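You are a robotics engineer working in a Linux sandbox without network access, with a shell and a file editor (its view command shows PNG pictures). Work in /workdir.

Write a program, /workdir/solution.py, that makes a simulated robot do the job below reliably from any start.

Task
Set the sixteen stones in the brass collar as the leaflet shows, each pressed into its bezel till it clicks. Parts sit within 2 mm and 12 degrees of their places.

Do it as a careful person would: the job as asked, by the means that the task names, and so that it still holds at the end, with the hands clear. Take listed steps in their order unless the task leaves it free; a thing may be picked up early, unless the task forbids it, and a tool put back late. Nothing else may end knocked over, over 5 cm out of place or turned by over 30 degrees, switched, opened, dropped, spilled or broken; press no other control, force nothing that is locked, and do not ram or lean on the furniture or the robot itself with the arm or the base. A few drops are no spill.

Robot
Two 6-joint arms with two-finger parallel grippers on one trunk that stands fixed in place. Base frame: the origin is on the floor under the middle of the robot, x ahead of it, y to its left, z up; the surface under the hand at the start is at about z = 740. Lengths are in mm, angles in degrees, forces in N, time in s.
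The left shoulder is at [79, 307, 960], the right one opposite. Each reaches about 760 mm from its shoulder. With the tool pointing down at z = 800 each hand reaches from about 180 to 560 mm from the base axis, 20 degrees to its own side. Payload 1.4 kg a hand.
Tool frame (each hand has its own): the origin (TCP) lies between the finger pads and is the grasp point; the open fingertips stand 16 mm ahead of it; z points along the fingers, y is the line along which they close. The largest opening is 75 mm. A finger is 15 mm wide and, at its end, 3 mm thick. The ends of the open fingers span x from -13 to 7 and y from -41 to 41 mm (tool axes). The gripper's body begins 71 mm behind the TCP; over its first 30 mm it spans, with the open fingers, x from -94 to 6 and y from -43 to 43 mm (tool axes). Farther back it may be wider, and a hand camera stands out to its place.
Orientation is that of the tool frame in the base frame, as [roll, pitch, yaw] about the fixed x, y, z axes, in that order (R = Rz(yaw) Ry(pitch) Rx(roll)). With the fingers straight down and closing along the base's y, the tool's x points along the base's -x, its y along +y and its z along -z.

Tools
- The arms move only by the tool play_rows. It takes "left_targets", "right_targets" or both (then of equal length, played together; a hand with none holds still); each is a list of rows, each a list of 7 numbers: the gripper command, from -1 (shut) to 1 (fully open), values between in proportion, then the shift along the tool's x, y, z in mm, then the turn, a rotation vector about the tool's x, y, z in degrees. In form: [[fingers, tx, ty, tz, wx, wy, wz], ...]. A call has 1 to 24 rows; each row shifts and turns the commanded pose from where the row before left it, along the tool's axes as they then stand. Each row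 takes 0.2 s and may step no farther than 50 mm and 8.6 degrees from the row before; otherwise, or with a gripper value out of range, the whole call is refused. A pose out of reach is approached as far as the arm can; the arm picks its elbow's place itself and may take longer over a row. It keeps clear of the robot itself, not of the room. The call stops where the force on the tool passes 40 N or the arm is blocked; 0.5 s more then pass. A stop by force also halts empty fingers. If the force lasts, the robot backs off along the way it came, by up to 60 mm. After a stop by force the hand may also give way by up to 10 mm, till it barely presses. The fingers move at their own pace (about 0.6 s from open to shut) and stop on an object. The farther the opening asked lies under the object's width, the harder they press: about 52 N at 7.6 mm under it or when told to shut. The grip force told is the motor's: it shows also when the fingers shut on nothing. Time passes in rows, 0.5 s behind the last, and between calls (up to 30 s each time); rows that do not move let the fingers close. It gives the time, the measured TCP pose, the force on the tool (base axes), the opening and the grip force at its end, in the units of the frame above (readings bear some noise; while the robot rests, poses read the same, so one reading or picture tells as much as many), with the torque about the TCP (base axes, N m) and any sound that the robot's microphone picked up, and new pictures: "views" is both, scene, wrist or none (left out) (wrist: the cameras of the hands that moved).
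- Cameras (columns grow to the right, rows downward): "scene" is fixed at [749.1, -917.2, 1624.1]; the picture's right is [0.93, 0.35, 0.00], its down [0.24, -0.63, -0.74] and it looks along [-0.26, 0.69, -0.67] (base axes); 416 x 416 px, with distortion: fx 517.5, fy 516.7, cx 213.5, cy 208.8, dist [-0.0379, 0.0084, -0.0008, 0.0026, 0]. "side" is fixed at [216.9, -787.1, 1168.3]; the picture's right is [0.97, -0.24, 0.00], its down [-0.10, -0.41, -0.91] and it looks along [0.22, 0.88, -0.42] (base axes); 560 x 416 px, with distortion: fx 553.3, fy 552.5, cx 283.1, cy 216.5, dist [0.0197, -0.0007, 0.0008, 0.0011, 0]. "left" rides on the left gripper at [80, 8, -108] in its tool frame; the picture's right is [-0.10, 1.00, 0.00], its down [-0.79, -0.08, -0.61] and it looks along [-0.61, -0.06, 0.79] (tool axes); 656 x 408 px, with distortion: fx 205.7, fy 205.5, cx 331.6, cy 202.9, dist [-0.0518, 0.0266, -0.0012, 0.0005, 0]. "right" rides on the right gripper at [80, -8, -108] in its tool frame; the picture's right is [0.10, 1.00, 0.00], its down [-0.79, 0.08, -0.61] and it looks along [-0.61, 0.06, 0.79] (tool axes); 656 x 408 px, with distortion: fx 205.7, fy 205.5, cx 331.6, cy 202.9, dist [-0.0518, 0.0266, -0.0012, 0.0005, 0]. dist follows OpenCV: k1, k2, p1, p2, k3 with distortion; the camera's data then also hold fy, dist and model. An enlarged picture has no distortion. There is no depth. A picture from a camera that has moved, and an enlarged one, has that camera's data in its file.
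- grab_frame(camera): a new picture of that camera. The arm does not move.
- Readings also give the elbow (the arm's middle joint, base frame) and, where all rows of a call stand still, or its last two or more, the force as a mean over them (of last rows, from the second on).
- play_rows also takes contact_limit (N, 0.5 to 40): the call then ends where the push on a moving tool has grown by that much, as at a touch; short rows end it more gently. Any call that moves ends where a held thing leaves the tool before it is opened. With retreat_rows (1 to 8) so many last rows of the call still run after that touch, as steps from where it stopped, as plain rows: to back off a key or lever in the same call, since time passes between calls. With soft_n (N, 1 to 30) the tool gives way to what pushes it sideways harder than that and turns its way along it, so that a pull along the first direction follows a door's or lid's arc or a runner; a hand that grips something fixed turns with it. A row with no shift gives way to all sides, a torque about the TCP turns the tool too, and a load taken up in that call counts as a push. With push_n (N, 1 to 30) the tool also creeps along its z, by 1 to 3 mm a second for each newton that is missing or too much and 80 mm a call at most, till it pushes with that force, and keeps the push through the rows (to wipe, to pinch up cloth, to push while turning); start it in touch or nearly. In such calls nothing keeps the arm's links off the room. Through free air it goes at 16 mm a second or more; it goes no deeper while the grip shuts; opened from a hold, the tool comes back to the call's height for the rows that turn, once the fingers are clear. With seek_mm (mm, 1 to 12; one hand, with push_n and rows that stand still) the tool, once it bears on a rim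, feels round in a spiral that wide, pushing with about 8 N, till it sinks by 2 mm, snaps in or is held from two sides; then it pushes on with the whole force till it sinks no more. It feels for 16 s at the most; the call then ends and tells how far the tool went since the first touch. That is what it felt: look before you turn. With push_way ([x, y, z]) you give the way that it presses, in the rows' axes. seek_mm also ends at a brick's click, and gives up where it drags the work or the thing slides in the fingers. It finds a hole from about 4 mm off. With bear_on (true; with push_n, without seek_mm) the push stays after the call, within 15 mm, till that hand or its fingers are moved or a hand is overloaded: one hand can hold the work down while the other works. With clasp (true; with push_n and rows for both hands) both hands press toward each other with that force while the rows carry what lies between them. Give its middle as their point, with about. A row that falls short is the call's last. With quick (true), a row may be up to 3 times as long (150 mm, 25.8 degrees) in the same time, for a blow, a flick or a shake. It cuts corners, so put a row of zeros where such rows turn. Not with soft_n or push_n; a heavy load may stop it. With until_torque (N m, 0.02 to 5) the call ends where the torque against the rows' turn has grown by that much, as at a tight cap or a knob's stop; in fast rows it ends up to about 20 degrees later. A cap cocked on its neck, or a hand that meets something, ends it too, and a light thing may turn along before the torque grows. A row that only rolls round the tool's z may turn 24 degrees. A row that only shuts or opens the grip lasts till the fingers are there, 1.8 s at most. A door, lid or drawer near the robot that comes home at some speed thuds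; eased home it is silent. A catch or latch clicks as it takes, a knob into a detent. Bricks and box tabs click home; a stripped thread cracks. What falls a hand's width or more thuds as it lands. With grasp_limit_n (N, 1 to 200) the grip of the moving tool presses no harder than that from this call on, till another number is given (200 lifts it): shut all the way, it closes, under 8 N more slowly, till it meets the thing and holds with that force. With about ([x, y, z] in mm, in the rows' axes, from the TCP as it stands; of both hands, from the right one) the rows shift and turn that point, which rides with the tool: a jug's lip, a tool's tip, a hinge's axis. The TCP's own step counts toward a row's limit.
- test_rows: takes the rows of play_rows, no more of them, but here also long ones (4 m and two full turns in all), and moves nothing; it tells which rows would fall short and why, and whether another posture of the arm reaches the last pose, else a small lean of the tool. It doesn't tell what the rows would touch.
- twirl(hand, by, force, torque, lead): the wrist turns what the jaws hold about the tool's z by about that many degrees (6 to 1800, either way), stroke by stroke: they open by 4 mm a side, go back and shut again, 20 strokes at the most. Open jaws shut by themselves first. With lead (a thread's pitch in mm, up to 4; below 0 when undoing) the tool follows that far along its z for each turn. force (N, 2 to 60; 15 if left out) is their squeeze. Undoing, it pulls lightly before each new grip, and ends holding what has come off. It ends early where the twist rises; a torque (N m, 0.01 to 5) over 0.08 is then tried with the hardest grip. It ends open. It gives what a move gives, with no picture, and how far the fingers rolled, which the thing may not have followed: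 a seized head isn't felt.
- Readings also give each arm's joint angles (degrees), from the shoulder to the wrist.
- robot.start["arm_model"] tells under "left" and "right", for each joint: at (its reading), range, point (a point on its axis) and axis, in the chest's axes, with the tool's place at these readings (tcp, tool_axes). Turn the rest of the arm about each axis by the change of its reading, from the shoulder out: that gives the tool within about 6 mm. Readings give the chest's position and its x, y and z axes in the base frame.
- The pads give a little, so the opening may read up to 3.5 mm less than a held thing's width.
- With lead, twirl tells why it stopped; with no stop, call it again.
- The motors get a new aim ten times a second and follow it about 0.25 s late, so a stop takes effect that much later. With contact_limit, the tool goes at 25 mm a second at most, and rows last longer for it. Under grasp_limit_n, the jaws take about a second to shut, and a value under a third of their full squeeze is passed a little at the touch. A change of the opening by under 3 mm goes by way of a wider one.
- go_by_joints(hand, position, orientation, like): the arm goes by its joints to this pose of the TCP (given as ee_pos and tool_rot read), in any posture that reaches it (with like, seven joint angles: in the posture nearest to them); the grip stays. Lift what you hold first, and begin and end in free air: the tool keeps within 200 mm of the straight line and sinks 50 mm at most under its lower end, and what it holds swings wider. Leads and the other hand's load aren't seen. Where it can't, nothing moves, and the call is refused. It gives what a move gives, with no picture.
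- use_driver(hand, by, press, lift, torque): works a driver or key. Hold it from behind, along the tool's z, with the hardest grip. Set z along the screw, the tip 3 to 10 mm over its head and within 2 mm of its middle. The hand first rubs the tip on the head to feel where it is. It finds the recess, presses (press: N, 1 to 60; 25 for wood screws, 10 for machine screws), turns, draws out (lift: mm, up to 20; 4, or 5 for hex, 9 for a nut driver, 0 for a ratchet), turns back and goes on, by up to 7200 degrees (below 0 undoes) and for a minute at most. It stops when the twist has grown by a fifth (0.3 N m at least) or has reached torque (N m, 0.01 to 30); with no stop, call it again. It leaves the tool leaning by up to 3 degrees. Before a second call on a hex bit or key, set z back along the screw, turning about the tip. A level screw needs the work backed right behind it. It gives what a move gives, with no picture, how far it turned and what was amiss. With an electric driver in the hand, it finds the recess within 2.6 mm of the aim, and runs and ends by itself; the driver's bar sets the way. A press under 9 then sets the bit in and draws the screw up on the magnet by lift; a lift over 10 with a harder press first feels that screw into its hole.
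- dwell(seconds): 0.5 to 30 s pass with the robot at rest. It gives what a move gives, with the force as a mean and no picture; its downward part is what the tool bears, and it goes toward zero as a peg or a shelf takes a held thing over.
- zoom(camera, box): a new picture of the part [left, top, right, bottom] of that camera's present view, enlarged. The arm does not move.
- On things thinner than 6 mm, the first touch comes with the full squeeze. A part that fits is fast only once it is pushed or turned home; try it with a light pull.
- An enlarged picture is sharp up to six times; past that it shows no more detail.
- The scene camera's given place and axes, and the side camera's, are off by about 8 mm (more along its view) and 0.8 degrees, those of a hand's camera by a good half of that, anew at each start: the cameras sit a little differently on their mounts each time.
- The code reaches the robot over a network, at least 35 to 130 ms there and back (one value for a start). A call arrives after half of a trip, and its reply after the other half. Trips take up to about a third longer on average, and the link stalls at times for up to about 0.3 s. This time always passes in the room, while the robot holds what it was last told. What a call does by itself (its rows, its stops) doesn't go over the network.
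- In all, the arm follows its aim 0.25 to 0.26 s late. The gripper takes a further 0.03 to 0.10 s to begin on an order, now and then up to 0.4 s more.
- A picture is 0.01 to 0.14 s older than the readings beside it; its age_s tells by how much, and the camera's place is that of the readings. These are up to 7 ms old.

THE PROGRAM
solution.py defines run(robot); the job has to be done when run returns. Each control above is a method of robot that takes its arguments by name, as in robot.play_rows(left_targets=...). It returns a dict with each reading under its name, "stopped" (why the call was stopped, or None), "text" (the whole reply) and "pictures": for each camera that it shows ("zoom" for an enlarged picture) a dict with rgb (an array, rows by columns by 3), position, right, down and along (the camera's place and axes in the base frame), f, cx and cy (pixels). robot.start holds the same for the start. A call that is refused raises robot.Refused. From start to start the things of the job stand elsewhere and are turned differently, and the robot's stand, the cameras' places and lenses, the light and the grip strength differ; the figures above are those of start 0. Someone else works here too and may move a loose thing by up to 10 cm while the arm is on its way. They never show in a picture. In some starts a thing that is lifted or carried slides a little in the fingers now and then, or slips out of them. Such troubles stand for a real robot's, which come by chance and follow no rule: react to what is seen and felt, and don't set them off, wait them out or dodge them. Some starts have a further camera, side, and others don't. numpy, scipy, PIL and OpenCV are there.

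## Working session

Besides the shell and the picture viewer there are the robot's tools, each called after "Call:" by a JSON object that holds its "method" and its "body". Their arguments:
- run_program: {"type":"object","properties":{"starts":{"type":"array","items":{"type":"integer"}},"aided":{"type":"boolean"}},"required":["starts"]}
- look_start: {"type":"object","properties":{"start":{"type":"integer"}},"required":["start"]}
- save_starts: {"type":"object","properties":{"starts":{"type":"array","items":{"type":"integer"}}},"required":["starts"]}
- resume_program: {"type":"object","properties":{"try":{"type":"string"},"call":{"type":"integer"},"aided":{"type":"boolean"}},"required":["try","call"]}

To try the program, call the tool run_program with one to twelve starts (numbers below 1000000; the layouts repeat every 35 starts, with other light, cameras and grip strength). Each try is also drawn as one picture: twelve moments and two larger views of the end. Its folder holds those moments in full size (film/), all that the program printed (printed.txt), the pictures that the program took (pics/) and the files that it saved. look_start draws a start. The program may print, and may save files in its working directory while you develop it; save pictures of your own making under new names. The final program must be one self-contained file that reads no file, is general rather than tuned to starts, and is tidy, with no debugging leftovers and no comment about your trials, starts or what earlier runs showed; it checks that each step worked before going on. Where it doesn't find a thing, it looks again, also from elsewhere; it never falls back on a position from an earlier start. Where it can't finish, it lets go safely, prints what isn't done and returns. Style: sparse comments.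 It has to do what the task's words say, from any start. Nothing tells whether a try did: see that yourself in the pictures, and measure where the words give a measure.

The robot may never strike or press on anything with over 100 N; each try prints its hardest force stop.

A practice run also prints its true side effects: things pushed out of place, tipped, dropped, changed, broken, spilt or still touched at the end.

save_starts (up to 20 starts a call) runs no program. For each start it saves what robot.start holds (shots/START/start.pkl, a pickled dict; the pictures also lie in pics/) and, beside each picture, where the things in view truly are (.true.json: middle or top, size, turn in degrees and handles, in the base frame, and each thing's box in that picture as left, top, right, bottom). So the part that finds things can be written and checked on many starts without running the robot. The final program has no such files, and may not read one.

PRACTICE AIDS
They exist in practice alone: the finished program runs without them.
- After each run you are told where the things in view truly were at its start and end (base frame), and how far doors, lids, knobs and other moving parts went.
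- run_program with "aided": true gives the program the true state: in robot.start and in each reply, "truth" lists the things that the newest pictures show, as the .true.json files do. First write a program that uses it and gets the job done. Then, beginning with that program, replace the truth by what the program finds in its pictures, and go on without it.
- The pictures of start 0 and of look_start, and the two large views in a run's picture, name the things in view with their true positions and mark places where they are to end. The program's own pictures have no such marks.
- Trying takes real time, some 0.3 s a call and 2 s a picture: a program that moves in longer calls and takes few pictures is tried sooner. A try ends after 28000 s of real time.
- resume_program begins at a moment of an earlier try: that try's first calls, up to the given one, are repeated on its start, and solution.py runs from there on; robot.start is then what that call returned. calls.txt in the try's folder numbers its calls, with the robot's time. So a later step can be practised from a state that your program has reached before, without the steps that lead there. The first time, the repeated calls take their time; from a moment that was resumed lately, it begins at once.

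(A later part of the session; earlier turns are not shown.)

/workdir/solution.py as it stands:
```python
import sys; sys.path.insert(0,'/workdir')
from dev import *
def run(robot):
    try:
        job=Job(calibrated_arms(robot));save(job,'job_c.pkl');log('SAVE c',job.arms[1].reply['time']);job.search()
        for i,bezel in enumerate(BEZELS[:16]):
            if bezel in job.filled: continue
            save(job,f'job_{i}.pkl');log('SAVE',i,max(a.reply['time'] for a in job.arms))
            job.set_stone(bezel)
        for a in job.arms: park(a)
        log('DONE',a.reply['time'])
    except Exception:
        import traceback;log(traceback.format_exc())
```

```bash
cd /workdir && ls && wc -l src/*.py && cat mk.sh && cat dev.py
```

```text
__pycache__
bias.py
callno.py
data
dev.py
devlib.py
ed.py
exp.py
lg.sh
mk.sh
pic.py
pics
runs
sh.py
shots
solution.py
src
st.py
start0
tmp
tools_sheet.py
  234 src/a_model.py
  172 src/b_vision.py
  272 src/bb_stones.py
  221 src/c_arm.py
   97 src/d_setup.py
  161 src/e_plan.py
  360 src/f_job.py
 1517 total
#!/bin/bash
# mk.sh fresh | arms N | job RUN K   [last bezel]
case $1 in
 fresh) I="job=Job(calibrated_arms(robot));save(job,'job_c.pkl');log('SAVE c',job.arms[1].reply['time']);job.search()"; E=${2:-16};;
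 arms) I="job=Job(load_arms(robot,pickle.load(open('/workdir/data/arms$2.pkl','rb'))));job.search()"; E=${3:-16};;
 job) I="job=restore(robot,'/workdir/runs/$2/job_$3.pkl')"; E=${4:-16};;
esac
cat > solution.py <<F
import sys; sys.path.insert(0,'/workdir')
from dev import *
def run(robot):
    try:
        $I
        for i,bezel in enumerate(BEZELS[:$E]):
            if bezel in job.filled: continue
            save(job,f'job_{i}.pkl');log('SAVE',i,max(a.reply['time'] for a in job.arms))
            job.set_stone(bezel)
        for a in job.arms: park(a)
        log('DONE',a.reply['time'])
    except Exception:
        import traceback;log(traceback.format_exc())
F
import sys,glob,os,pickle,time
import numpy as np
np.set_printoptions(suppress=True,precision=1,linewidth=220,legacy='1.25')
SPOIL=None;_log=[None];_stops=[];VERBOSE=False;TRUTH={};_n=[0];OFFLINE=os.getcwd().startswith('/workdir') and 'runs' not in os.getcwd() and os.environ.get('OFF')
def log(*a):
    if OFFLINE: print(*a);return
    if _log[0] is None or _log[0].closed: _log[0]=open('log.txt','a')
    if str(a[0]).startswith('  stop'):
        _stops.append(1)
        if len(_stops)>12: raise RuntimeError('stops')
    print(*a,f'#{_n[0]}' if a and str(a[0]).startswith(('PLAN','MISHAP','found','nothing')) else '',file=_log[0],flush=True)
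def hear(arm):
    h=[x for x in arm.reply['text'].split('\n') if x.startswith('heard')]
    if h: log('   ',*h)
def note(r):
    if r.get('truth'): TRUTH['last']=r['truth']
    if 'heard' in r['text']: log('    zoom',[x for x in r['text'].split('\n') if 'heard' in x])
def force(arm): return np.array(arm.reply[arm.side+'_contact_force'])
def draw(view,solids,edges=(),big=False):
    if OFFLINE: return
    im=np.ascontiguousarray(view.rgb[...,::-1]).copy()
    for X in solids: cv2.polylines(im,[np.round(cv2.convexHull(view.project(X).astype(np.float32))*8).astype(np.int32)],True,(0,255,0),1,cv2.LINE_AA,3)
    for q in edges: cv2.circle(im,np.round(q*8).astype(int),6,(255,0,255),-1,cv2.LINE_AA,3)
    _n[0]+=1;cv2.imwrite(f'd{_n[0]:04d}{"b" if big else ""}.jpg',im if big else im[34:-34,34:-34],[1,88])
def origin(arm):
    W=(arm.foot@inv(arm.world))[:3,3];return np.array([round((W[0]-586)/50)*50+586,round((W[1]-6)/50)*50+6,752])
def report(tag,stone,arm,*more):
    T=[t for t in TRUTH.get('last',[]) if 'stone' in t['name']];o=()
    if T:
        t=min(T,key=lambda t:norm(np.array(t['centre'])-origin(arm)-stone.place));d=stone.place-(np.array(t['centre'])-origin(arm))
        ok=t['name'].split()[0]==stone.shape and t['name'].split()[-2]==stone.colour and abs(t['tilt']-tilt_of(stone.pose))<12
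        o=('| d',d,'yaw',round(wrapped(azimuth(stone.pose[:3,0])-t['yaw']+90,SYMMETRY[stone.shape] or 1e-6),1),'' if ok else f"WRONG {t['name']} {t['tilt']}")
    log(tag,stone.shape,stone.colour,stone.place.round(),'t%d'%tilt_of(stone.pose),*more,*o)
def describe(plan):
    g=plan.stone.pose@inv(plan.held);f=lambda H:(round(azimuth(H[:3,1])-90),round(-np.degrees(np.arcsin(H[2,0]))))
    return f"{plan.stone.place.round()} {f(g)}->{f(plan.end)} held {plan.held[:3,3]} gap {plan.gap:.0f} cost {plan.cost:.1f} tilt {tilt_of(plan.stone.pose):.0f}->{tilt_of(plan.end@plan.held):.0f}"
def peek(job,arm,stone):
    v=arm.look(stone.place,100);draw(v.closeup(stone.place,44),[]);report('  lies',stone,arm,[t['tilt'] for t in TRUTH.get('last',[]) if norm(np.array(t['centre'])-origin(arm)-stone.place)<12])
def keep(tag,view,stone,pose,arm):
    T=[t for t in TRUTH.get('last',[]) if 'stone' in t['name']]
    t=min(T,key=lambda t:norm(np.array(t['centre'])-origin(arm)-pose[:3,3])) if T else None
    d=dict(view.__dict__);d['rgb']=cv2.imencode('.jpg',view.rgb,[1,97,cv2.IMWRITE_JPEG_SAMPLING_FACTOR,cv2.IMWRITE_JPEG_SAMPLING_FACTOR_444])[1];d['hidden']=cv2.imencode('.png',view.hidden)[1]
    with open('keep.pkl','ab') as f: pickle.dump((tag,_n[0],d,stone.colour,stone.shape,pose,t,origin(arm),arm.side),f)
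def kept(run):
    f=open(glob.glob(f'/workdir/runs/{run}keep.pkl' if run[-1]=='/' else f'/workdir/runs/{run}*/keep.pkl')[0],'rb')
    while f.peek(1):
        tag,n,d,colour,shape,pose,t,o,side=pickle.load(f);v=View.__new__(View);v.__dict__.update(d);v.rgb=cv2.imdecode(d['rgb'],1);v.hidden=cv2.imdecode(d['hidden'],0)
        yield tag,n,v,Stone(colour,shape,pose),pose,t,o,side
def save(job,name):
    pickle.dump((job.loose,[BEZELS.index(b) for b in job.filled],job.collar,[{k:v for k,v in a.__dict__.items() if k not in('robot','reply')} for a in job.arms],job.busy and job.arms.index(job.busy),_n[0]),open(name,'wb'))
def load_arms(robot,D):
    arms=[]
    for d in D:
        a=Arm.__new__(Arm);a.clicks=0;a.__dict__.update(d);a.robot=robot;a.take_reading(robot.start);arms.append(a)
    return arms
def restore(robot,path):
    loose,filled,collar,D,busy,_n[0]=pickle.load(open(path,'rb'));job=Job(load_arms(robot,D))
    job.loose,job.filled,job.collar,job.busy=loose,[BEZELS[i] for i in filled],collar,None if busy is None else job.arms[busy];return job
for _f in sorted(glob.glob('/workdir/src/*.py')): exec(compile(open(_f).read(),_f,'exec'))
```

```bash
cd /workdir && cat src/a_model.py src/b_vision.py
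```

```text
"""Sets the sixteen stones in the brass collar.

Places are given in the collar's frame: the origin is the middle of its ring on the
board, x leads away from the robot, z is up. A hand's frame has the tool's axes and its
origin between the fingertips, at their corner on the camera's side.
"""
import itertools

import cv2
import numpy as np
from scipy.optimize import approx_fprime, least_squares
from scipy.spatial.transform import Rotation
from scipy.special import softmax


# ---------------------------------------------------------------- geometry

def rot(vector):
    vector = np.array(vector, float)
    return Rotation.from_rotvec(vector.reshape(-1, 3), degrees=True).as_matrix().reshape(*vector.shape, 3)


def rot_about(axis, degrees):
    return rot(np.multiply.outer(degrees, np.eye(3)[axis]))


def rotvec(rotation):
    return Rotation.from_matrix(rotation).as_rotvec(degrees=True)


def frame(rotation=np.eye(3), position=(0, 0, 0)):
    rotation, position = np.asarray(rotation), np.asarray(position)
    pose = np.zeros(np.broadcast_shapes(rotation.shape[:-2], position.shape[:-1]) + (4, 4))
    pose[..., :3, :3], pose[..., :3, 3], pose[..., 3, 3] = rotation, position, 1
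    return pose


def raised(pose, height):
    return frame(position=(0, 0, height)) @ pose


def nudged(pose, step, pivot):
    """The pose shifted by step[:3] and turned by step[3:6] about a point."""
    turn = rot(step[3:6])
    return frame(turn, pivot + step[:3] - turn @ pivot) @ pose


def apply(pose, points):
    return points @ np.swapaxes(pose[..., :3, :3], -1, -2) + pose[..., None, :3, 3]


def circle(count):
    angles = np.arange(count) * 2 * np.pi / count
    return np.c_[np.cos(angles), np.sin(angles)]


def grid(*axes):
    return np.array(list(itertools.product(*axes)), float)


def unit(vectors):
    return vectors / np.linalg.norm(vectors, axis=-1, keepdims=True)


def pointing(heading, tilt):
    """Fingers down, camera looking along the heading, tips led forward by the tilt."""
    return rot_about(2, heading) @ rot_about(1, 180 - np.asarray(tilt))


def azimuth(vectors):
    return np.degrees(np.arctan2(vectors[..., 1], vectors[..., 0]))


def wrapped(degrees, period=360):
    return (degrees + period / 2) % period - period / 2


def tilt_of(pose):
    return np.degrees(np.arccos(np.clip(pose[..., 2, 2], -1, 1)))


def flattened(pose):
    return frame(rot_about(2, azimuth(pose[..., :3, 0])), pose[..., :3, 3])


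def on_board(pose, point):
    """The pose laid flat on the board, so that a point of it keeps its place as seen from above."""
    flat = flattened(pose)
    flat[:3, 3] = (flat[:3, 3] + apply(pose - flat, point)[0]) * [1, 1, 0]
    return flat


inv = np.linalg.inv
norm = np.linalg.norm


# ---------------------------------------------------------------- the kit

TABLE = -12.0
BOARD = np.array([[-165.0, -290.0], [95.0, 290.0]])
AREA = np.array([[-400.0, -450.0], [150.0, 450.0]])
EASEL = np.array([[100.0, -215.0], [400.0, 215.0]])
HALF_HEIGHT = 6.0
FLOOR, RIM = 1.5, 5.0
SYMMETRY = {'small': 0, 'large': 0, 'oval': 180, 'square': 90, 'teardrop': 360}
NORMALS = circle(48)


def level_at(points, margin=0.0):
    """Height of the table, or of the board, under points."""
    within = (points[..., :2] > BOARD[0] - margin) & (points[..., :2] < BOARD[1] + margin)
    return np.where(within.all(-1), 0, TABLE)


def on_collar(place):
    return norm(place[:2]) < 130 and place[0] < 10


def outline(shape, margin=0.0):
    if shape == 'oval':
        points = NORMALS * np.square([10.8, 7]) / norm(NORMALS * [10.8, 7], axis=1, keepdims=True)
    elif shape == 'square':
        points = np.sign(NORMALS @ [[1, 1e-3], [-1e-3, 1]]) * 5 + NORMALS * 2.5
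    elif shape == 'teardrop':
        belly, point = NORMALS * 9.55 - [3.95, 0], np.where(NORMALS[:, 1:] > 0, [13.45, 1.5], [13.45, -1.5])
        points = np.where(((belly - point) * NORMALS).sum(1, keepdims=True) > 0, belly, point)
    else:
        points = NORMALS * (10 if shape == 'large' else 7.5)
    return points + NORMALS * margin


def stacked(*rings):
    return np.vstack([np.c_[ring, np.full(len(ring), z)] for ring, z in rings])


def stone_body(shape):
    wall = outline(shape)
    dome = [(wall * np.cos(angle), 7.9 + 4.3 * np.sin(angle)) for angle in np.radians([0, 19, 37, 55, 75])]
    return stacked((outline(shape, -1), 0), (wall, 1.1), *dome) - [0, 0, HALF_HEIGHT]


BODY = {shape: stone_body(shape) for shape in SYMMETRY}


def on_arc(radius, degrees):
    return radius * np.array([-np.cos(np.radians(degrees)), np.sin(np.radians(degrees))])


class Bezel:
    def __init__(self, shape, colour, radius, degrees):
        self.shape, self.colour, self.place = shape, colour, on_arc(radius, degrees)
        self.name = f'{shape} {colour} stone at {degrees} degrees'
        self.seat = frame(position=[*self.place, FLOOR + HALF_HEIGHT])
        self.cup = stacked((outline(shape, 3.25) + self.place, 1), (outline(shape, 1.7) + self.place, RIM))


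LEAFLET = (
    (('teardrop', 'teal', 116.5, [0]), ('large', 'red', 78, [0])),
    (('oval', 'blue', 112.5, [18, -18]), ('small', 'white', 78, [26, -26])),
    (('large', 'teal', 112.5, [36, -36]), ('square', 'blue', 78, [52, -52])),
    (('small', 'teal', 112.5, [72, -72]), ('oval', 'orange', 112.5, [54, -54]),
     ('small', 'red', 78, [78, -78])),
)
STEPS = [[Bezel(shape, colour, radius, angle) for shape, colour, radius, angles in step for angle in angles]
         for step in LEAFLET]
BEZELS = sum(STEPS, [])
CUPS = [bezel.cup for bezel in BEZELS]
SHAPES = {bezel.colour: sorted({other.shape for other in BEZELS if other.colour == bezel.colour}) for bezel in BEZELS}
COLLAR_MIDDLE = np.array([-70.0, 0.0, 0.0])


def collar_links():
    def strip(start, end, width):
        side = unit(end - start)[::-1] * [-width / 2, width / 2]
        corners = np.array([start + side, end + side, end - side, start - side])
        return stacked((corners, 0), (corners, 1.2))

    links = [strip(on_arc(r, a), on_arc(r, a + 6), 6.4)
             for r, span in ((78, 78), (112.5, 72)) for a in range(-span, span, 6)]
    links += [strip(on_arc(60, a), on_arc(78, a), 4.4) for a in range(-78, 79, 26)]
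    links += [strip(on_arc(78, a), on_arc(112.5, a), 4.4) for a in (-72, -54, 0, 54, 72)]
    return links + [stacked((NORMALS * 62, 0), (NORMALS * 62, 4), (NORMALS * 57, 10))]


LINKS = collar_links()


# ---------------------------------------------------------------- the robot's build

TIP = np.array([7.0, 0.0, 16.0])
WRIST = np.array([44.0, 0.0, 166.0])
SHOULDER, UPPER_ARM, FOREARM, WRIST_LINK, ELBOW_SET = 20.0, 264.0, 252.2, 74.1, 13.75
# depth behind the tip, width and thickness of a finger
FINGER = np.array([[0, 12, 3], [16, 27, 7.5], [40, 50, 26], [87, 101, 26]])


def forward(angles):
    """Tool pose in the frame of the arm's foot."""
    base, shoulder, elbow, wrist, yaw, roll = np.moveaxis(angles, -1, 0)
    pitch = 180 - shoulder - elbow - wrist
    slopes = np.radians(np.stack([shoulder, shoulder + elbow - ELBOW_SET, 180 - pitch], -1))
    lengths = [UPPER_ARM, FOREARM, WRIST_LINK]
    centre = np.stack([SHOULDER + np.sin(slopes) @ lengths, 0 * base, np.cos(slopes) @ lengths], -1)
    rotation = rot_about(1, -pitch) @ rot_about(0, yaw) @ rot_about(1, 180) @ rot_about(2, roll)
    return frame(rot_about(2, base)) @ frame(rotation, centre + rotation @ WRIST)


def inverse(tool):
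    """Joint angles for tool poses, and the reach that is left."""
    centre = tool[..., :3, 3] - tool[..., :3, :3] @ WRIST
    base = np.degrees(np.arctan2(centre[..., 1], centre[..., 0]))
    axes = rot_about(2, -base) @ tool[..., :3, :3]
    pitch = np.arctan2(axes[..., 0, 2], -axes[..., 2, 2])
    yaw = np.arcsin(np.clip(axes[..., 1, 2], -1, 1))
    roll = np.arctan2(axes[..., 1, 0], axes[..., 1, 1])
    out = norm(centre[..., :2], axis=-1) - SHOULDER - WRIST_LINK * np.sin(pitch)
    up = centre[..., 2] + WRIST_LINK * np.cos(pitch)
    span = np.hypot(out, up)
    bend = np.arccos(np.clip((span ** 2 - UPPER_ARM ** 2 - FOREARM ** 2) / (2 * UPPER_ARM * FOREARM), -1, 1))
    shoulder = np.arctan2(out, up) - np.arctan2(FOREARM * np.sin(bend), UPPER_ARM + FOREARM * np.cos(bend))
    angles = np.degrees(np.stack([np.radians(base), shoulder, bend, np.pi - pitch - shoulder - bend, yaw, roll], -1))
    return angles + [0, 0, ELBOW_SET, -ELBOW_SET, 0, 0], UPPER_ARM + FOREARM - span


def finger_pieces(gap):
    return [np.array([[-x, sign * (gap / 2 + y), -depth]
                      for depth, width, thickness in FINGER[i:i + 2] for x in (0, width) for y in (0, thickness)])
            for sign in (1, -1) for i in range(len(FINGER) - 1)]


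GRIPPER_BODY = grid((-110, -55, -15), (-45, -22, 0, 22, 45), (-80, -120))
CAMERA_BOX = grid((-12, 0, 12), (-23, -8, 8, 23), (-23, -11, 0)) @ rot_about(1, -37.5).T + [73, 0, -124]
WRIST_BOX = grid((-95, -10), (-40, 40), (-205,))
OUTERMOST = np.vstack([GRIPPER_BODY[[0, 1, 8, 9, 21, 29]], CAMERA_BOX[[0, 9, 24, 26, 33, 35]], WRIST_BOX])


# ---------------------------------------------------------------- pictures

DETAIL = 7.0


def camera_pose(picture):
    axes = np.column_stack([picture['right'], picture['down'], picture['along']])
    return frame(Rotation.from_matrix(axes).as_matrix(), picture['position'])


class View:
    """An undistorted picture with its camera's pose and the solids that hide parts of it."""

    def __init__(self, picture, pose, screens=()):
        self.rgb, self.f, self.pose = picture['rgb'], picture['f'], pose
        self.centre = np.array([picture['cx'], picture['cy']])
        self.hidden = self.cover(screens)

    def project(self, points, pose=None):
        pose = self.pose if pose is None else pose
        local = (points - pose[:3, 3]) @ pose[:3, :3]
        return local[..., :2] / np.maximum(local[..., 2:], 5) * self.f + self.centre

    def rays(self, pixels):
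        flat = (np.asarray(pixels, float) - self.centre) / self.f
        return unit(np.concatenate([flat, np.ones_like(flat[..., :1])], -1) @ self.pose[:3, :3].T)

    def on_level(self, pixels, z):
        rays = self.rays(pixels)
        return self.pose[:3, 3] + rays * (z - self.pose[2, 3]) / np.minimum(rays[..., 2:], -1e-3)

    def scale(self, point):
        return self.f / ((point - self.pose[:3, 3]) @ self.pose[:3, 2])

    def cover(self, solids):
        mask = np.zeros(self.rgb.shape[:2], np.uint8)
        for solid in solids:
            hull = cv2.convexHull(self.project(solid).astype(np.float32))
            cv2.fillConvexPoly(mask, np.round(hull * 8).astype(np.int32), 1, shift=3)
        return mask

    def closeup(self, point, span, relief=None):
        """What the camera would show, at DETAIL pixels to the millimetre, if it faced the point."""
        along = unit(point - self.pose[:3, 3])
        right = unit(np.cross(along, [0, 1e-3, 1]))
        size = int(span * DETAIL)
        lens = {'rgb': np.zeros((size, size, 3)), 'f': DETAIL * norm(point - self.pose[:3, 3]), 'cx': size / 2, 'cy': size / 2}
        near = View(lens, frame(np.column_stack([right, np.cross(along, right), along]), self.pose[:3, 3]))
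        rays = near.rays(np.stack(np.meshgrid(range(size), range(size)), -1))
        pixels = self.project(self.pose[:3, 3] + 100 * rays)
        near.rgb, near.hidden = sample(self.rgb, pixels), sample(self.hidden, pixels, 1)
        if relief:
            near.hidden |= relief.screens(self.pose[:3, 3], rays, point)
        return near


def sample(image, pixels, outside=None):
    border = {'borderMode': cv2.BORDER_REPLICATE} if outside is None else {'borderValue': outside}
    return cv2.remap(image, pixels.astype(np.float32), None, cv2.INTER_LINEAR, **border)


def blurred(image, sigma):
    return cv2.GaussianBlur(image.astype(np.float32), (0, 0), sigma)


def disc(size):
    return cv2.getStructuringElement(cv2.MORPH_ELLIPSE, (int(size) | 1,) * 2)


def peaks(slopes, offsets):
    """Where each row of slopes is highest, between its samples, and how high."""
    rows = np.arange(len(slopes))
    best = slopes[:, 1:-1].argmax(1) + 1
    before, top, after = (slopes[rows, best + step] for step in (-1, 0, 1))
    between = np.clip((before - after) / np.minimum(2 * (before - 2 * top + after), -1e-6), -1, 1)
    return offsets[best] + between * (offsets[1] - offsets[0]), top


def brassiness(rgb):
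    smooth = blurred(rgb, .8)
    return (smooth[..., 0] - smooth[..., 2]) / (smooth[..., 0] + smooth[..., 2] + 30)


def find_collar(view, guess, spread, turns):
    """Best match of the collar's plan round a guessed pose: the score and the pose."""
    pitch, half = 1.5, 150
    axis = np.arange(-half - spread, half + spread, pitch)
    ground = np.stack([*np.meshgrid(axis, axis), np.full((len(axis),) * 2, 2.0)], -1)
    pixels = view.project(apply(guess, ground))
    plan = np.clip(sample(brassiness(view.rgb), pixels, 0), 0, .25)
    best = (-1, guess)
    for turn in turns:
        pattern = np.zeros((int(2 * half / pitch),) * 2, np.float32)
        for solid in CUPS + LINKS:
            corners = ((solid @ rot_about(2, turn).T)[:, :2] + half) / pitch
            cv2.fillConvexPoly(pattern, np.round(cv2.convexHull(corners.astype(np.float32)) * 8).astype(np.int32), 1, shift=3)
        _, score, _, corner = cv2.minMaxLoc(cv2.matchTemplate(plan, blurred(pattern, 1), cv2.TM_CCOEFF_NORMED))
        if score > best[0]:
            best = score, guess @ frame(rot_about(2, turn), [*(np.array(corner) * pitch - spread), 0])
    return best


def align_to_collar(view, slack, stones=(), least=40, firmness=.1):
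    """Corrects the view's pose by the bezels' edges; returns their middle, or None if they don't fit."""
    brass = blurred(view.rgb, .8) @ np.float32([2, 0, -1.5]) / 400
    blocked = cv2.dilate(view.hidden | view.cover(stones), np.ones((7, 7), np.uint8)).astype(np.float32)
    start = view.pose
    if slack > 1:
        pad = int(slack * view.scale(COLLAR_MIDDLE)) + 2
        shape = view.cover(CUPS + LINKS)
        pattern = blurred(shape, 2) - blurred(shape, 10)
        seen = np.clip(brassiness(view.rgb), 0, .25)
        seen = cv2.copyMakeBorder((seen - blurred(seen, 10)) * (1 - blocked), *[pad] * 4, cv2.BORDER_CONSTANT)
        u, v = np.array(cv2.minMaxLoc(cv2.matchTemplate(seen, pattern, cv2.TM_CCORR))[3]) - pad
        middle = (np.array(view.rgb.shape[1::-1]) / 2)
        now, then = view.rays([middle + [u, v], middle])
        view.pose = nudged(view.pose, np.r_[0, 0, 0, np.degrees(np.cross(now, then))], view.pose[:3, 3])
    for reach in (10, 7, 5, 3, 3) if slack > 10 else (6, 3, 3):
        points, pixels, normals = [], [], []
        for cup in CUPS:
            flat = view.project(cup).astype(np.float32)
            rim = cv2.convexHull(flat, returnPoints=False)[:, 0]
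            along = np.roll(flat[rim], -1, 0) - np.roll(flat[rim], 1, 0) + 1e-6
            points.append(cup[rim]), pixels.append(flat[rim]), normals.append(unit(along[:, ::-1] * [1, -1]))
        points, pixels, normals = map(np.vstack, (points, pixels, normals))
        offsets = np.arange(-reach, reach + .1, .5)
        lines = pixels[:, None] + normals[:, None] * offsets[:, None]
        across = sample(brass, lines)
        found, strength = peaks(across[:, :-2] - across[:, 2:], offsets[1:-1])
        metal = sample(view.cover(CUPS + LINKS).astype(np.float32), lines[:, offsets > 2])
        good = (strength > .03) & (metal.max(1) < .5) & (sample(blocked, lines, 1).max(1) == 0)
        if good.sum() < least:
            break
        points, normals, edges = points[good], normals[good], (pixels + normals * found[:, None])[good]
        middle = points.mean(0)

        def misfit(step):
            pose = nudged(view.pose, step, middle)
            gaps = ((view.project(points, pose) - edges) * normals).sum(1)
            change = pose @ inv(start)
            return np.r_[np.arcsinh(gaps * 9 / reach) * reach / 9,
                         firmness * (apply(change, middle)[0] - middle) / 5, firmness * rotvec(change[:3, :3])]

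        fit = least_squares(misfit, np.zeros(6), max_nfev=12)
        view.pose = nudged(view.pose, fit.x, middle)
    else:
        view.quality = good.sum(), np.median(np.abs(fit.fun))  #D
        if np.median(np.abs(fit.fun)) < .45:
            return middle
    view.pose = start
    return None


def finger_ends(view):
    """The fingertips' outer edges on the plane of their near faces, for a view posed in the hand's frame."""
    light = blurred(view.rgb.max(2), .7)
    dark = light < (np.percentile(light, 30) + np.percentile(light, 1)) / 2
    _, labels = cv2.connectedComponents(dark.astype(np.uint8))
    widths = np.bincount(labels[-1])[1:]
    if (widths > 30).sum() < 2:
        return None
    eye, faces = view.pose[:3, 3], []
    for label in np.argsort(widths)[-2:] + 1:
        rays = view.rays(np.argwhere(labels == label)[:, ::-1])
        faces.append(eye - rays * eye[0] / rays[:, :1])
    ends = []
    for face, outer in zip(sorted(faces, key=lambda face: face[:, 1].mean()), (6, 94)):
        top = np.sort(face[:, 2])[-4:].mean()
        ends.append([0, np.percentile(face[face[:, 2] > top - 2.5, 1], outer), top])
    return np.array(ends)
```

```bash
cd /workdir && cat src/bb_stones.py
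```

```text
# ---------------------------------------------------------------- stones in pictures

EDGE_BIAS = 0.05
SOFT = .9


def tint(rgb, colour, scale):
    """Above 0 where a picture, at that many pixels to the millimetre, looks like such a stone."""
    red, green, blue = np.moveaxis(np.log(blurred(rgb, .6 + .1 * scale) + 12), -1, 0)
    warm, yellow = red - green, green - blue
    if colour == 'white':
        light = np.logaddexp(blue, red - 1.2)
        coarse = blurred(cv2.resize(light, None, fx=1 / scale, fy=1 / scale, interpolation=cv2.INTER_AREA), 1)
        ring = cv2.circle(np.zeros((35, 35), np.uint8), (17, 17), 17, 1)
        around = cv2.resize(cv2.erode(cv2.dilate(coarse, ring), np.ones((15, 15))), light.shape[::-1])
        return np.min([light - around - .07, .3 - yellow, yellow + .15, .22 - abs(warm)], 0)
    if colour == 'orange':
        return np.min([yellow - .64, .75 - warm, 2 * (warm - .14 - .1 * yellow)], 0)
    return {'red': warm - .4 - .3 * np.maximum(yellow, 0), 'teal': -warm - .35, 'blue': -yellow - .28}[colour]


def patches(mask, scale):
    """Centres and areas of the stone-sized patches of a mask."""
    mask = cv2.morphologyEx(mask.astype(np.uint8), cv2.MORPH_CLOSE, disc(2 * scale))
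    _, _, stats, centres = cv2.connectedComponentsWithStats(cv2.morphologyEx(mask, cv2.MORPH_OPEN, disc(6 * scale)))
    areas = stats[1:, cv2.CC_STAT_AREA] / scale ** 2
    return [(centre, area) for centre, area in zip(centres[1:], areas) if 50 < area < 1200]


def spot_stones(view):
    """Colours and rough places of what may be stones."""
    scale, found = 1.5, []
    ground = np.stack(np.meshgrid(*[np.arange(*span, 1 / scale) for span in AREA.T], [0.0]), -1)[:, :, 0]
    pixels = view.project(ground)
    plan = sample(view.rgb, pixels)
    seen = (sample(view.hidden, pixels, 1) == 0) & (unit(view.pose[:3, 3] - ground)[..., 2] > .5)
    seen &= (ground[..., :2] < EASEL[0]).any(-1) | (ground[..., :2] > EASEL[1]).any(-1)
    for colour in SHAPES:
        for centre, area in patches((tint(plan, colour, scale) > 0) & seen, scale):
            pixel = view.project(np.r_[AREA[0] + centre / scale, 0])
            place = view.on_level(pixel, HALF_HEIGHT)
            found.append((colour, place if level_at(place) == 0 else view.on_level(pixel, TABLE + HALF_HEIGHT)))
    return found


def best_loop(scores, stiffness):
    """One column for each row of a closed band, with high scores and few jumps."""
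    count, columns = len(scores), np.arange(scores.shape[1])
    jumps = stiffness * np.abs(columns[:, None] - columns) ** 1.5
    total, sources = np.zeros(len(columns)), []
    for row in np.vstack([scores[count // 2:], scores, scores[:count // 2]]):
        options = total - jumps
        sources.append(options.argmax(1))
        total = options.max(1) + row
    path = [total.argmax()]
    for source in sources[:0:-1]:
        path.append(source[path[-1]])
    return np.array(path[::-1][count - count // 2:][:count])


def hull_sides(pixels):
    corners = cv2.convexHull(pixels.astype(np.float32))[:, 0].astype(float)
    sides = np.roll(corners, -1, 0) - corners
    return corners, sides, unit(sides[:, ::-1] * [1, -1] + 1e-12)


def round_hull(pixels, values):
    """Values at even steps along the hull of their pixels, and the hull's normals there."""
    order = cv2.convexHull(pixels.astype(np.float32), returnPoints=False)[:, 0]
    corners = np.c_[pixels, values][np.r_[order, order[0]]]
    ends = np.r_[0, np.cumsum(norm(np.diff(corners[:, :2], axis=0), axis=1))]
    ring = np.column_stack([np.interp(np.linspace(0, ends[-1], 96, endpoint=False), ends, axis) for axis in corners.T])
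    return ring[:, 2:], unit((np.roll(ring, -2, 0) - np.roll(ring, 2, 0))[:, 1::-1] * [1, -1])


def edge_strength(lines):
    """For colours along outward lines; a shadow's far side grows lighter, and so counts less."""
    slopes = np.gradient(lines, axis=1)
    lighter = slopes.mean(2, keepdims=True)
    return norm(np.dstack([slopes - lighter, np.maximum(-2 * lighter, .3 * lighter)]), axis=2)


def trace(view, colour, guess, reach):
    """Points of a stone's outline in a close-up, within reach of the hull of guessed pixels."""
    ring, normals = round_hull(guess, guess)
    offsets = np.arange(-int(reach * DETAIL) - 2, int(reach * DETAIL) + 3.0)
    lines = ring[:, None] + normals[:, None] * offsets[:, None]
    free = sample(blurred(view.hidden, 2.5), lines, 1) < .02
    fine, coarse = (edge_strength(sample(np.log(blurred(view.rgb, sigma) + 25), lines)) for sigma in (.5, 3.5))
    edges = np.maximum(fine - SOFT * coarse, 0) * free
    inside = np.clip(sample(tint(view.rgb, colour, DETAIL), lines) / .1, -1, 1) * free
    inside = np.where(inside < 0, inside * np.interp(normals[:, 1:], (-.6, .2), (.4, .03)), inside)
    path = best_loop((np.sqrt(edges / .1) + np.cumsum(inside, 1) / DETAIL)[:, 2:-2], .12) + 2
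    rows, near = np.arange(len(path))[:, None], path[:, None] + np.arange(-2, 3)
    shift, strength = peaks(edges[rows, near], np.arange(-2.0, 3))
    return (ring + normals * (offsets[path] + shift)[:, None])[free[rows, near].all(1) & (strength > .008)]


def find_outline(view, colour, place, slack, relief):
    """A close-up of the patch of that colour that is nearest to a place, and its outline."""
    near = view.closeup(place, 2 * slack + 40)
    centres = [centre for centre, _ in patches((tint(near.rgb, colour, DETAIL) > 0) & (near.hidden == 0), DETAIL)]
    centre = min(centres, key=lambda centre: norm(centre - near.centre), default=None)
    if centre is None or norm(centre - near.centre) > slack * DETAIL:
        return None
    for _ in range(2):
        place = near.pose[:3, 3] + near.rays(centre) * norm(place - near.pose[:3, 3])
        near = view.closeup(place, 44, relief)
        edges = trace(near, colour, near.centre + circle(48) * 10.5 * DETAIL, 7)
        if len(edges) < 30:
            return None
        centre = (edges.min(0) + edges.max(0)) / 2
    edges = trace(near, colour, edges, 2)
    return (near, edges) if len(edges) >= 30 else None


def outline_gaps(view, edges, points):
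    """How far edge pixels lie outside the outline of a convex solid, in millimetres."""
    corners, _, normals = hull_sides(view.project(points))
    return (edges @ normals.T - (corners * normals).sum(1)).max(1) / DETAIL + EDGE_BIAS


def fit_outlines(outlines, shape, pose, turns, shifts):
    """Fits one turn, and a shift for each outline; the rows of turns and shifts are likely steps.

    Returns the mean pose and each outline's misfit.
    """
    def poses(amounts):
        turn = amounts[:len(turns)] @ turns
        return [nudged(pose, np.r_[part @ shifts, turn], pose[:3, 3])
                for part in amounts[len(turns):].reshape(len(outlines), -1)]

    def gaps(amounts):
        return [outline_gaps(*seen, apply(moved, BODY[shape])) for seen, moved in zip(outlines, poses(amounts))]

    def misfit(amounts):
        return np.concatenate(gaps(amounts) + [amounts * .15])

    amounts = np.zeros(len(turns) + len(shifts) * len(outlines))
    for scale in (1.0, .15):
        amounts = least_squares(misfit, amounts, lambda x: approx_fprime(x, misfit, .003), loss='cauchy',
                                f_scale=scale, max_nfev=12, ftol=1e-3).x
    return np.mean(poses(amounts), 0), np.array([.15 * np.log1p((part / .15) ** 2).mean() ** .5 for part in gaps(amounts)])


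def plainness(near, shape, pose, poses, sigma):
    """How sharply each point of a stone's outline shows at poses close to one pose, and the outline's normals."""
    solid, logs = apply(pose, BODY[shape]), np.log(blurred(near.rgb, sigma) + 25)
    ring, normals = round_hull(near.project(solid), solid)
    pixels = near.project(apply(poses @ inv(pose), ring))
    down, right = (sample(slope, pixels) for slope in np.gradient(logs - blurred(logs, 2 + 2 * sigma), axis=(0, 1)))
    x, y = normals.T[..., None]
    sharp = np.maximum(norm(right * x + down * y, axis=2) - norm(right * y - down * x, axis=2), 0)
    free = sample(blurred(near.hidden, 2.5), pixels, 1) < .05
    return np.where(free, sharp / (sharp + .012), .25), normals


def follow(view, stone, pose, doubt):
    """Finds a held stone by its edges, above or below where the picture should show it."""
    near, across = view.closeup(pose[:3, 3], 44), view.hand[:3, 1]
    turns = np.arange(-4, 5) * doubt * 1.5 if SYMMETRY[stone.shape] else [0]
    along, aside, turn = grid(np.arange(-6, 6.01, .12), np.arange(-.6, .61, .2), turns).T
    places = pose[:3, 3] + np.outer(along, np.cross(near.pose[:3, 2], across)) + np.outer(aside, across)
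    poses = frame(rot_about(2, turn) @ pose[:3, :3], places)
    merits, normals = plainness(near, stone.shape, pose, poses, .8)
    upper, lower = (np.maximum(merits[:, sign * normals[:, 1] > .4].mean(1) - .15, 0) for sign in (-1, 1))
    costs = np.minimum((along / doubt) ** 2 / 2, 5) + (aside / .4) ** 2 / 2 + (turn / doubt / 2) ** 2 / 2
    best = (70 * np.sqrt(upper * lower) - costs).argmax()
    draw(near, [apply(poses[best], BODY[stone.shape])])  #D
    follow.quality = upper[best], lower[best]  #D
    return poses[best]


def locate(view, stone, pose, relief, reach=11):
    """Finds a free stone by its edges, near a pose and turned alike; None if it isn't so."""
    near = view.closeup(pose[:3, 3], 34 + 2 * reach, relief)
    steps = grid(*[np.arange(-reach, reach + .1, .3)] * 2)
    poses = frame(position=steps @ near.pose[:3, :2].T) @ pose
    merits, normals = plainness(near, stone.shape, pose, poses, 1.3)
    sides = np.array([merits[:, normals @ way > .5].mean(1) for way in circle(6)])
    scores = np.sqrt(sides).mean(0) ** 2
    best = (scores - .004 * norm(steps, axis=1)).argmax()
    solid = apply(poses[best], BODY[stone.shape])
    coloured = (tint(near.rgb, stone.colour, DETAIL)[near.cover([solid]) > 0] > -.1).mean()
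    edges = trace(near, stone.colour, near.project(solid), .8)
    locate.quality = [scores[best], coloured, 1]  #D
    draw(near, [solid], edges)  #D
    if scores[best] < .45 or coloured < .04 or len(edges) < 30:
        return None
    fitted, (misfit,) = fit_outlines([(near, edges)], stone.shape, poses[best], np.array([[0, 0, 5.0]]), np.eye(3) * 2.5)
    locate.quality[2] = misfit  #D
    return fitted if misfit < .19 and norm((fitted - poses[best])[:3, 3]) < 9 else None


def orientations(shape):
    tilts = [(tilt, way) for tilt in range(0, 181, 15)
             for way in np.linspace(0, 360, int(24 * np.sin(np.radians(tilt))) + 1, endpoint=False)]
    tilt, way, spin = np.array([(*lean, spin) for lean in tilts for spin in range(0, SYMMETRY[shape] or 1, 15)]).T
    return rot_about(2, way) @ rot_about(1, tilt) @ rot_about(2, spin)


def rough_misfits(view, edges, shape, rotations, place):
    """Compares the outline's extent in all directions with that of the stone, turned in those ways."""
    ways = circle(24)
    broken = np.maximum(*(norm(edges - np.roll(edges, step, 0), axis=1) for step in (1, -1))) > 3 * DETAIL
    whole = ~broken[(edges @ ways.T).argmax(0)]
    ways = ways[whole] if whole.sum() > 6 else ways
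    seen = (edges @ ways.T).max(0) / view.scale(place)
    extents = (BODY[shape][::2] @ (np.swapaxes(rotations, 1, 2) @ view.pose[:3, :2] @ ways.T)).max(1)
    return np.abs((extents - seen) @ (np.eye(len(ways)) - ways @ np.linalg.pinv(ways))).mean(1)


def meeting_point(outlines):
    """Where the lines of sight to the outlines' middles come nearest to each other."""
    weights, sums = 0, 0
    for view, edges in outlines:
        ray = view.rays((edges.min(0) + edges.max(0)) / 2)
        across = np.eye(3) - .98 * np.outer(ray, ray)
        weights, sums = weights + across, sums + across @ (view.pose[:3, 3] + ray * view.f / DETAIL)
    return np.linalg.solve(weights, sums)


def identify(outlines, colour):
    """The stone that best explains the outlines, or None, and its lead over any other reading."""
    place, results = meeting_point(outlines), []
    for shape in SHAPES[colour]:
        rotations = orientations(shape)
        costs = np.mean([rough_misfits(*seen, shape, rotations, place) for seen in outlines], 0)
        for _ in range(5):
            best = rotations[costs.argmin()]
            if costs.min() < 1.2:
                pose, misfits = fit_outlines(outlines, shape, frame(best, place), np.eye(3) * 15, np.eye(3) * 4)
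                results.append((np.log(misfits).sum() + .1 * (tilt_of(pose) > 10), shape, pose, misfits))
            costs[rotations[:, :, 2] @ best[:, 2] > .8] = 99
    if not results:
        return None, 0
    cost, shape, pose, misfits = min(results, key=lambda result: result[0])
    rivals = [other[0] for other in results if other[1] != shape or other[2][:3, 2] @ pose[:3, 2] < .8]
    log('   id', shape, round(tilt_of(pose)), misfits * 100, round(min(rivals, default=cost + 1) - cost, 2)) if VERBOSE else 0  #D
    if np.sort(misfits)[len(misfits) // 2] > .15:
        return None, 0
    return Stone(colour, shape, pose), min(rivals, default=cost + 1) - cost


class Stone:
    def __init__(self, colour, shape, pose):
        self.colour, self.shape, self.pose = colour, shape, pose
        self.failed_grasps, self.staged = [], False
        if tilt_of(pose) < 10:
            self.pose = flattened(pose)

    @property
    def place(self):
        return self.pose[:3, 3]

    def solid(self):
        return apply(self.pose, BODY[self.shape])

    def settle(self):
        """Takes the arm's errors out of the pose: a stone off the collar rests on the table or the board."""
        bottom = self.solid()[:, 2].min()
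        if on_collar(self.place) and bottom > 1.5:
            return
        edge = np.minimum(self.place[:2] - BOARD[0], BOARD[1] - self.place[:2])
        level = 0 if edge.min() > 6 or (edge.min() > -6 and bottom > TABLE / 2) else TABLE
        self.pose = raised(self.pose, level - bottom)
        outward = np.eye(3)[edge.argmin()] * np.sign(self.place - [*BOARD.mean(0), 0])
        for _ in range(12):
            if (self.solid()[:, 2] < level_at(self.solid()) - 1).any():
                self.pose = frame(position=outward * .5) @ self.pose
```

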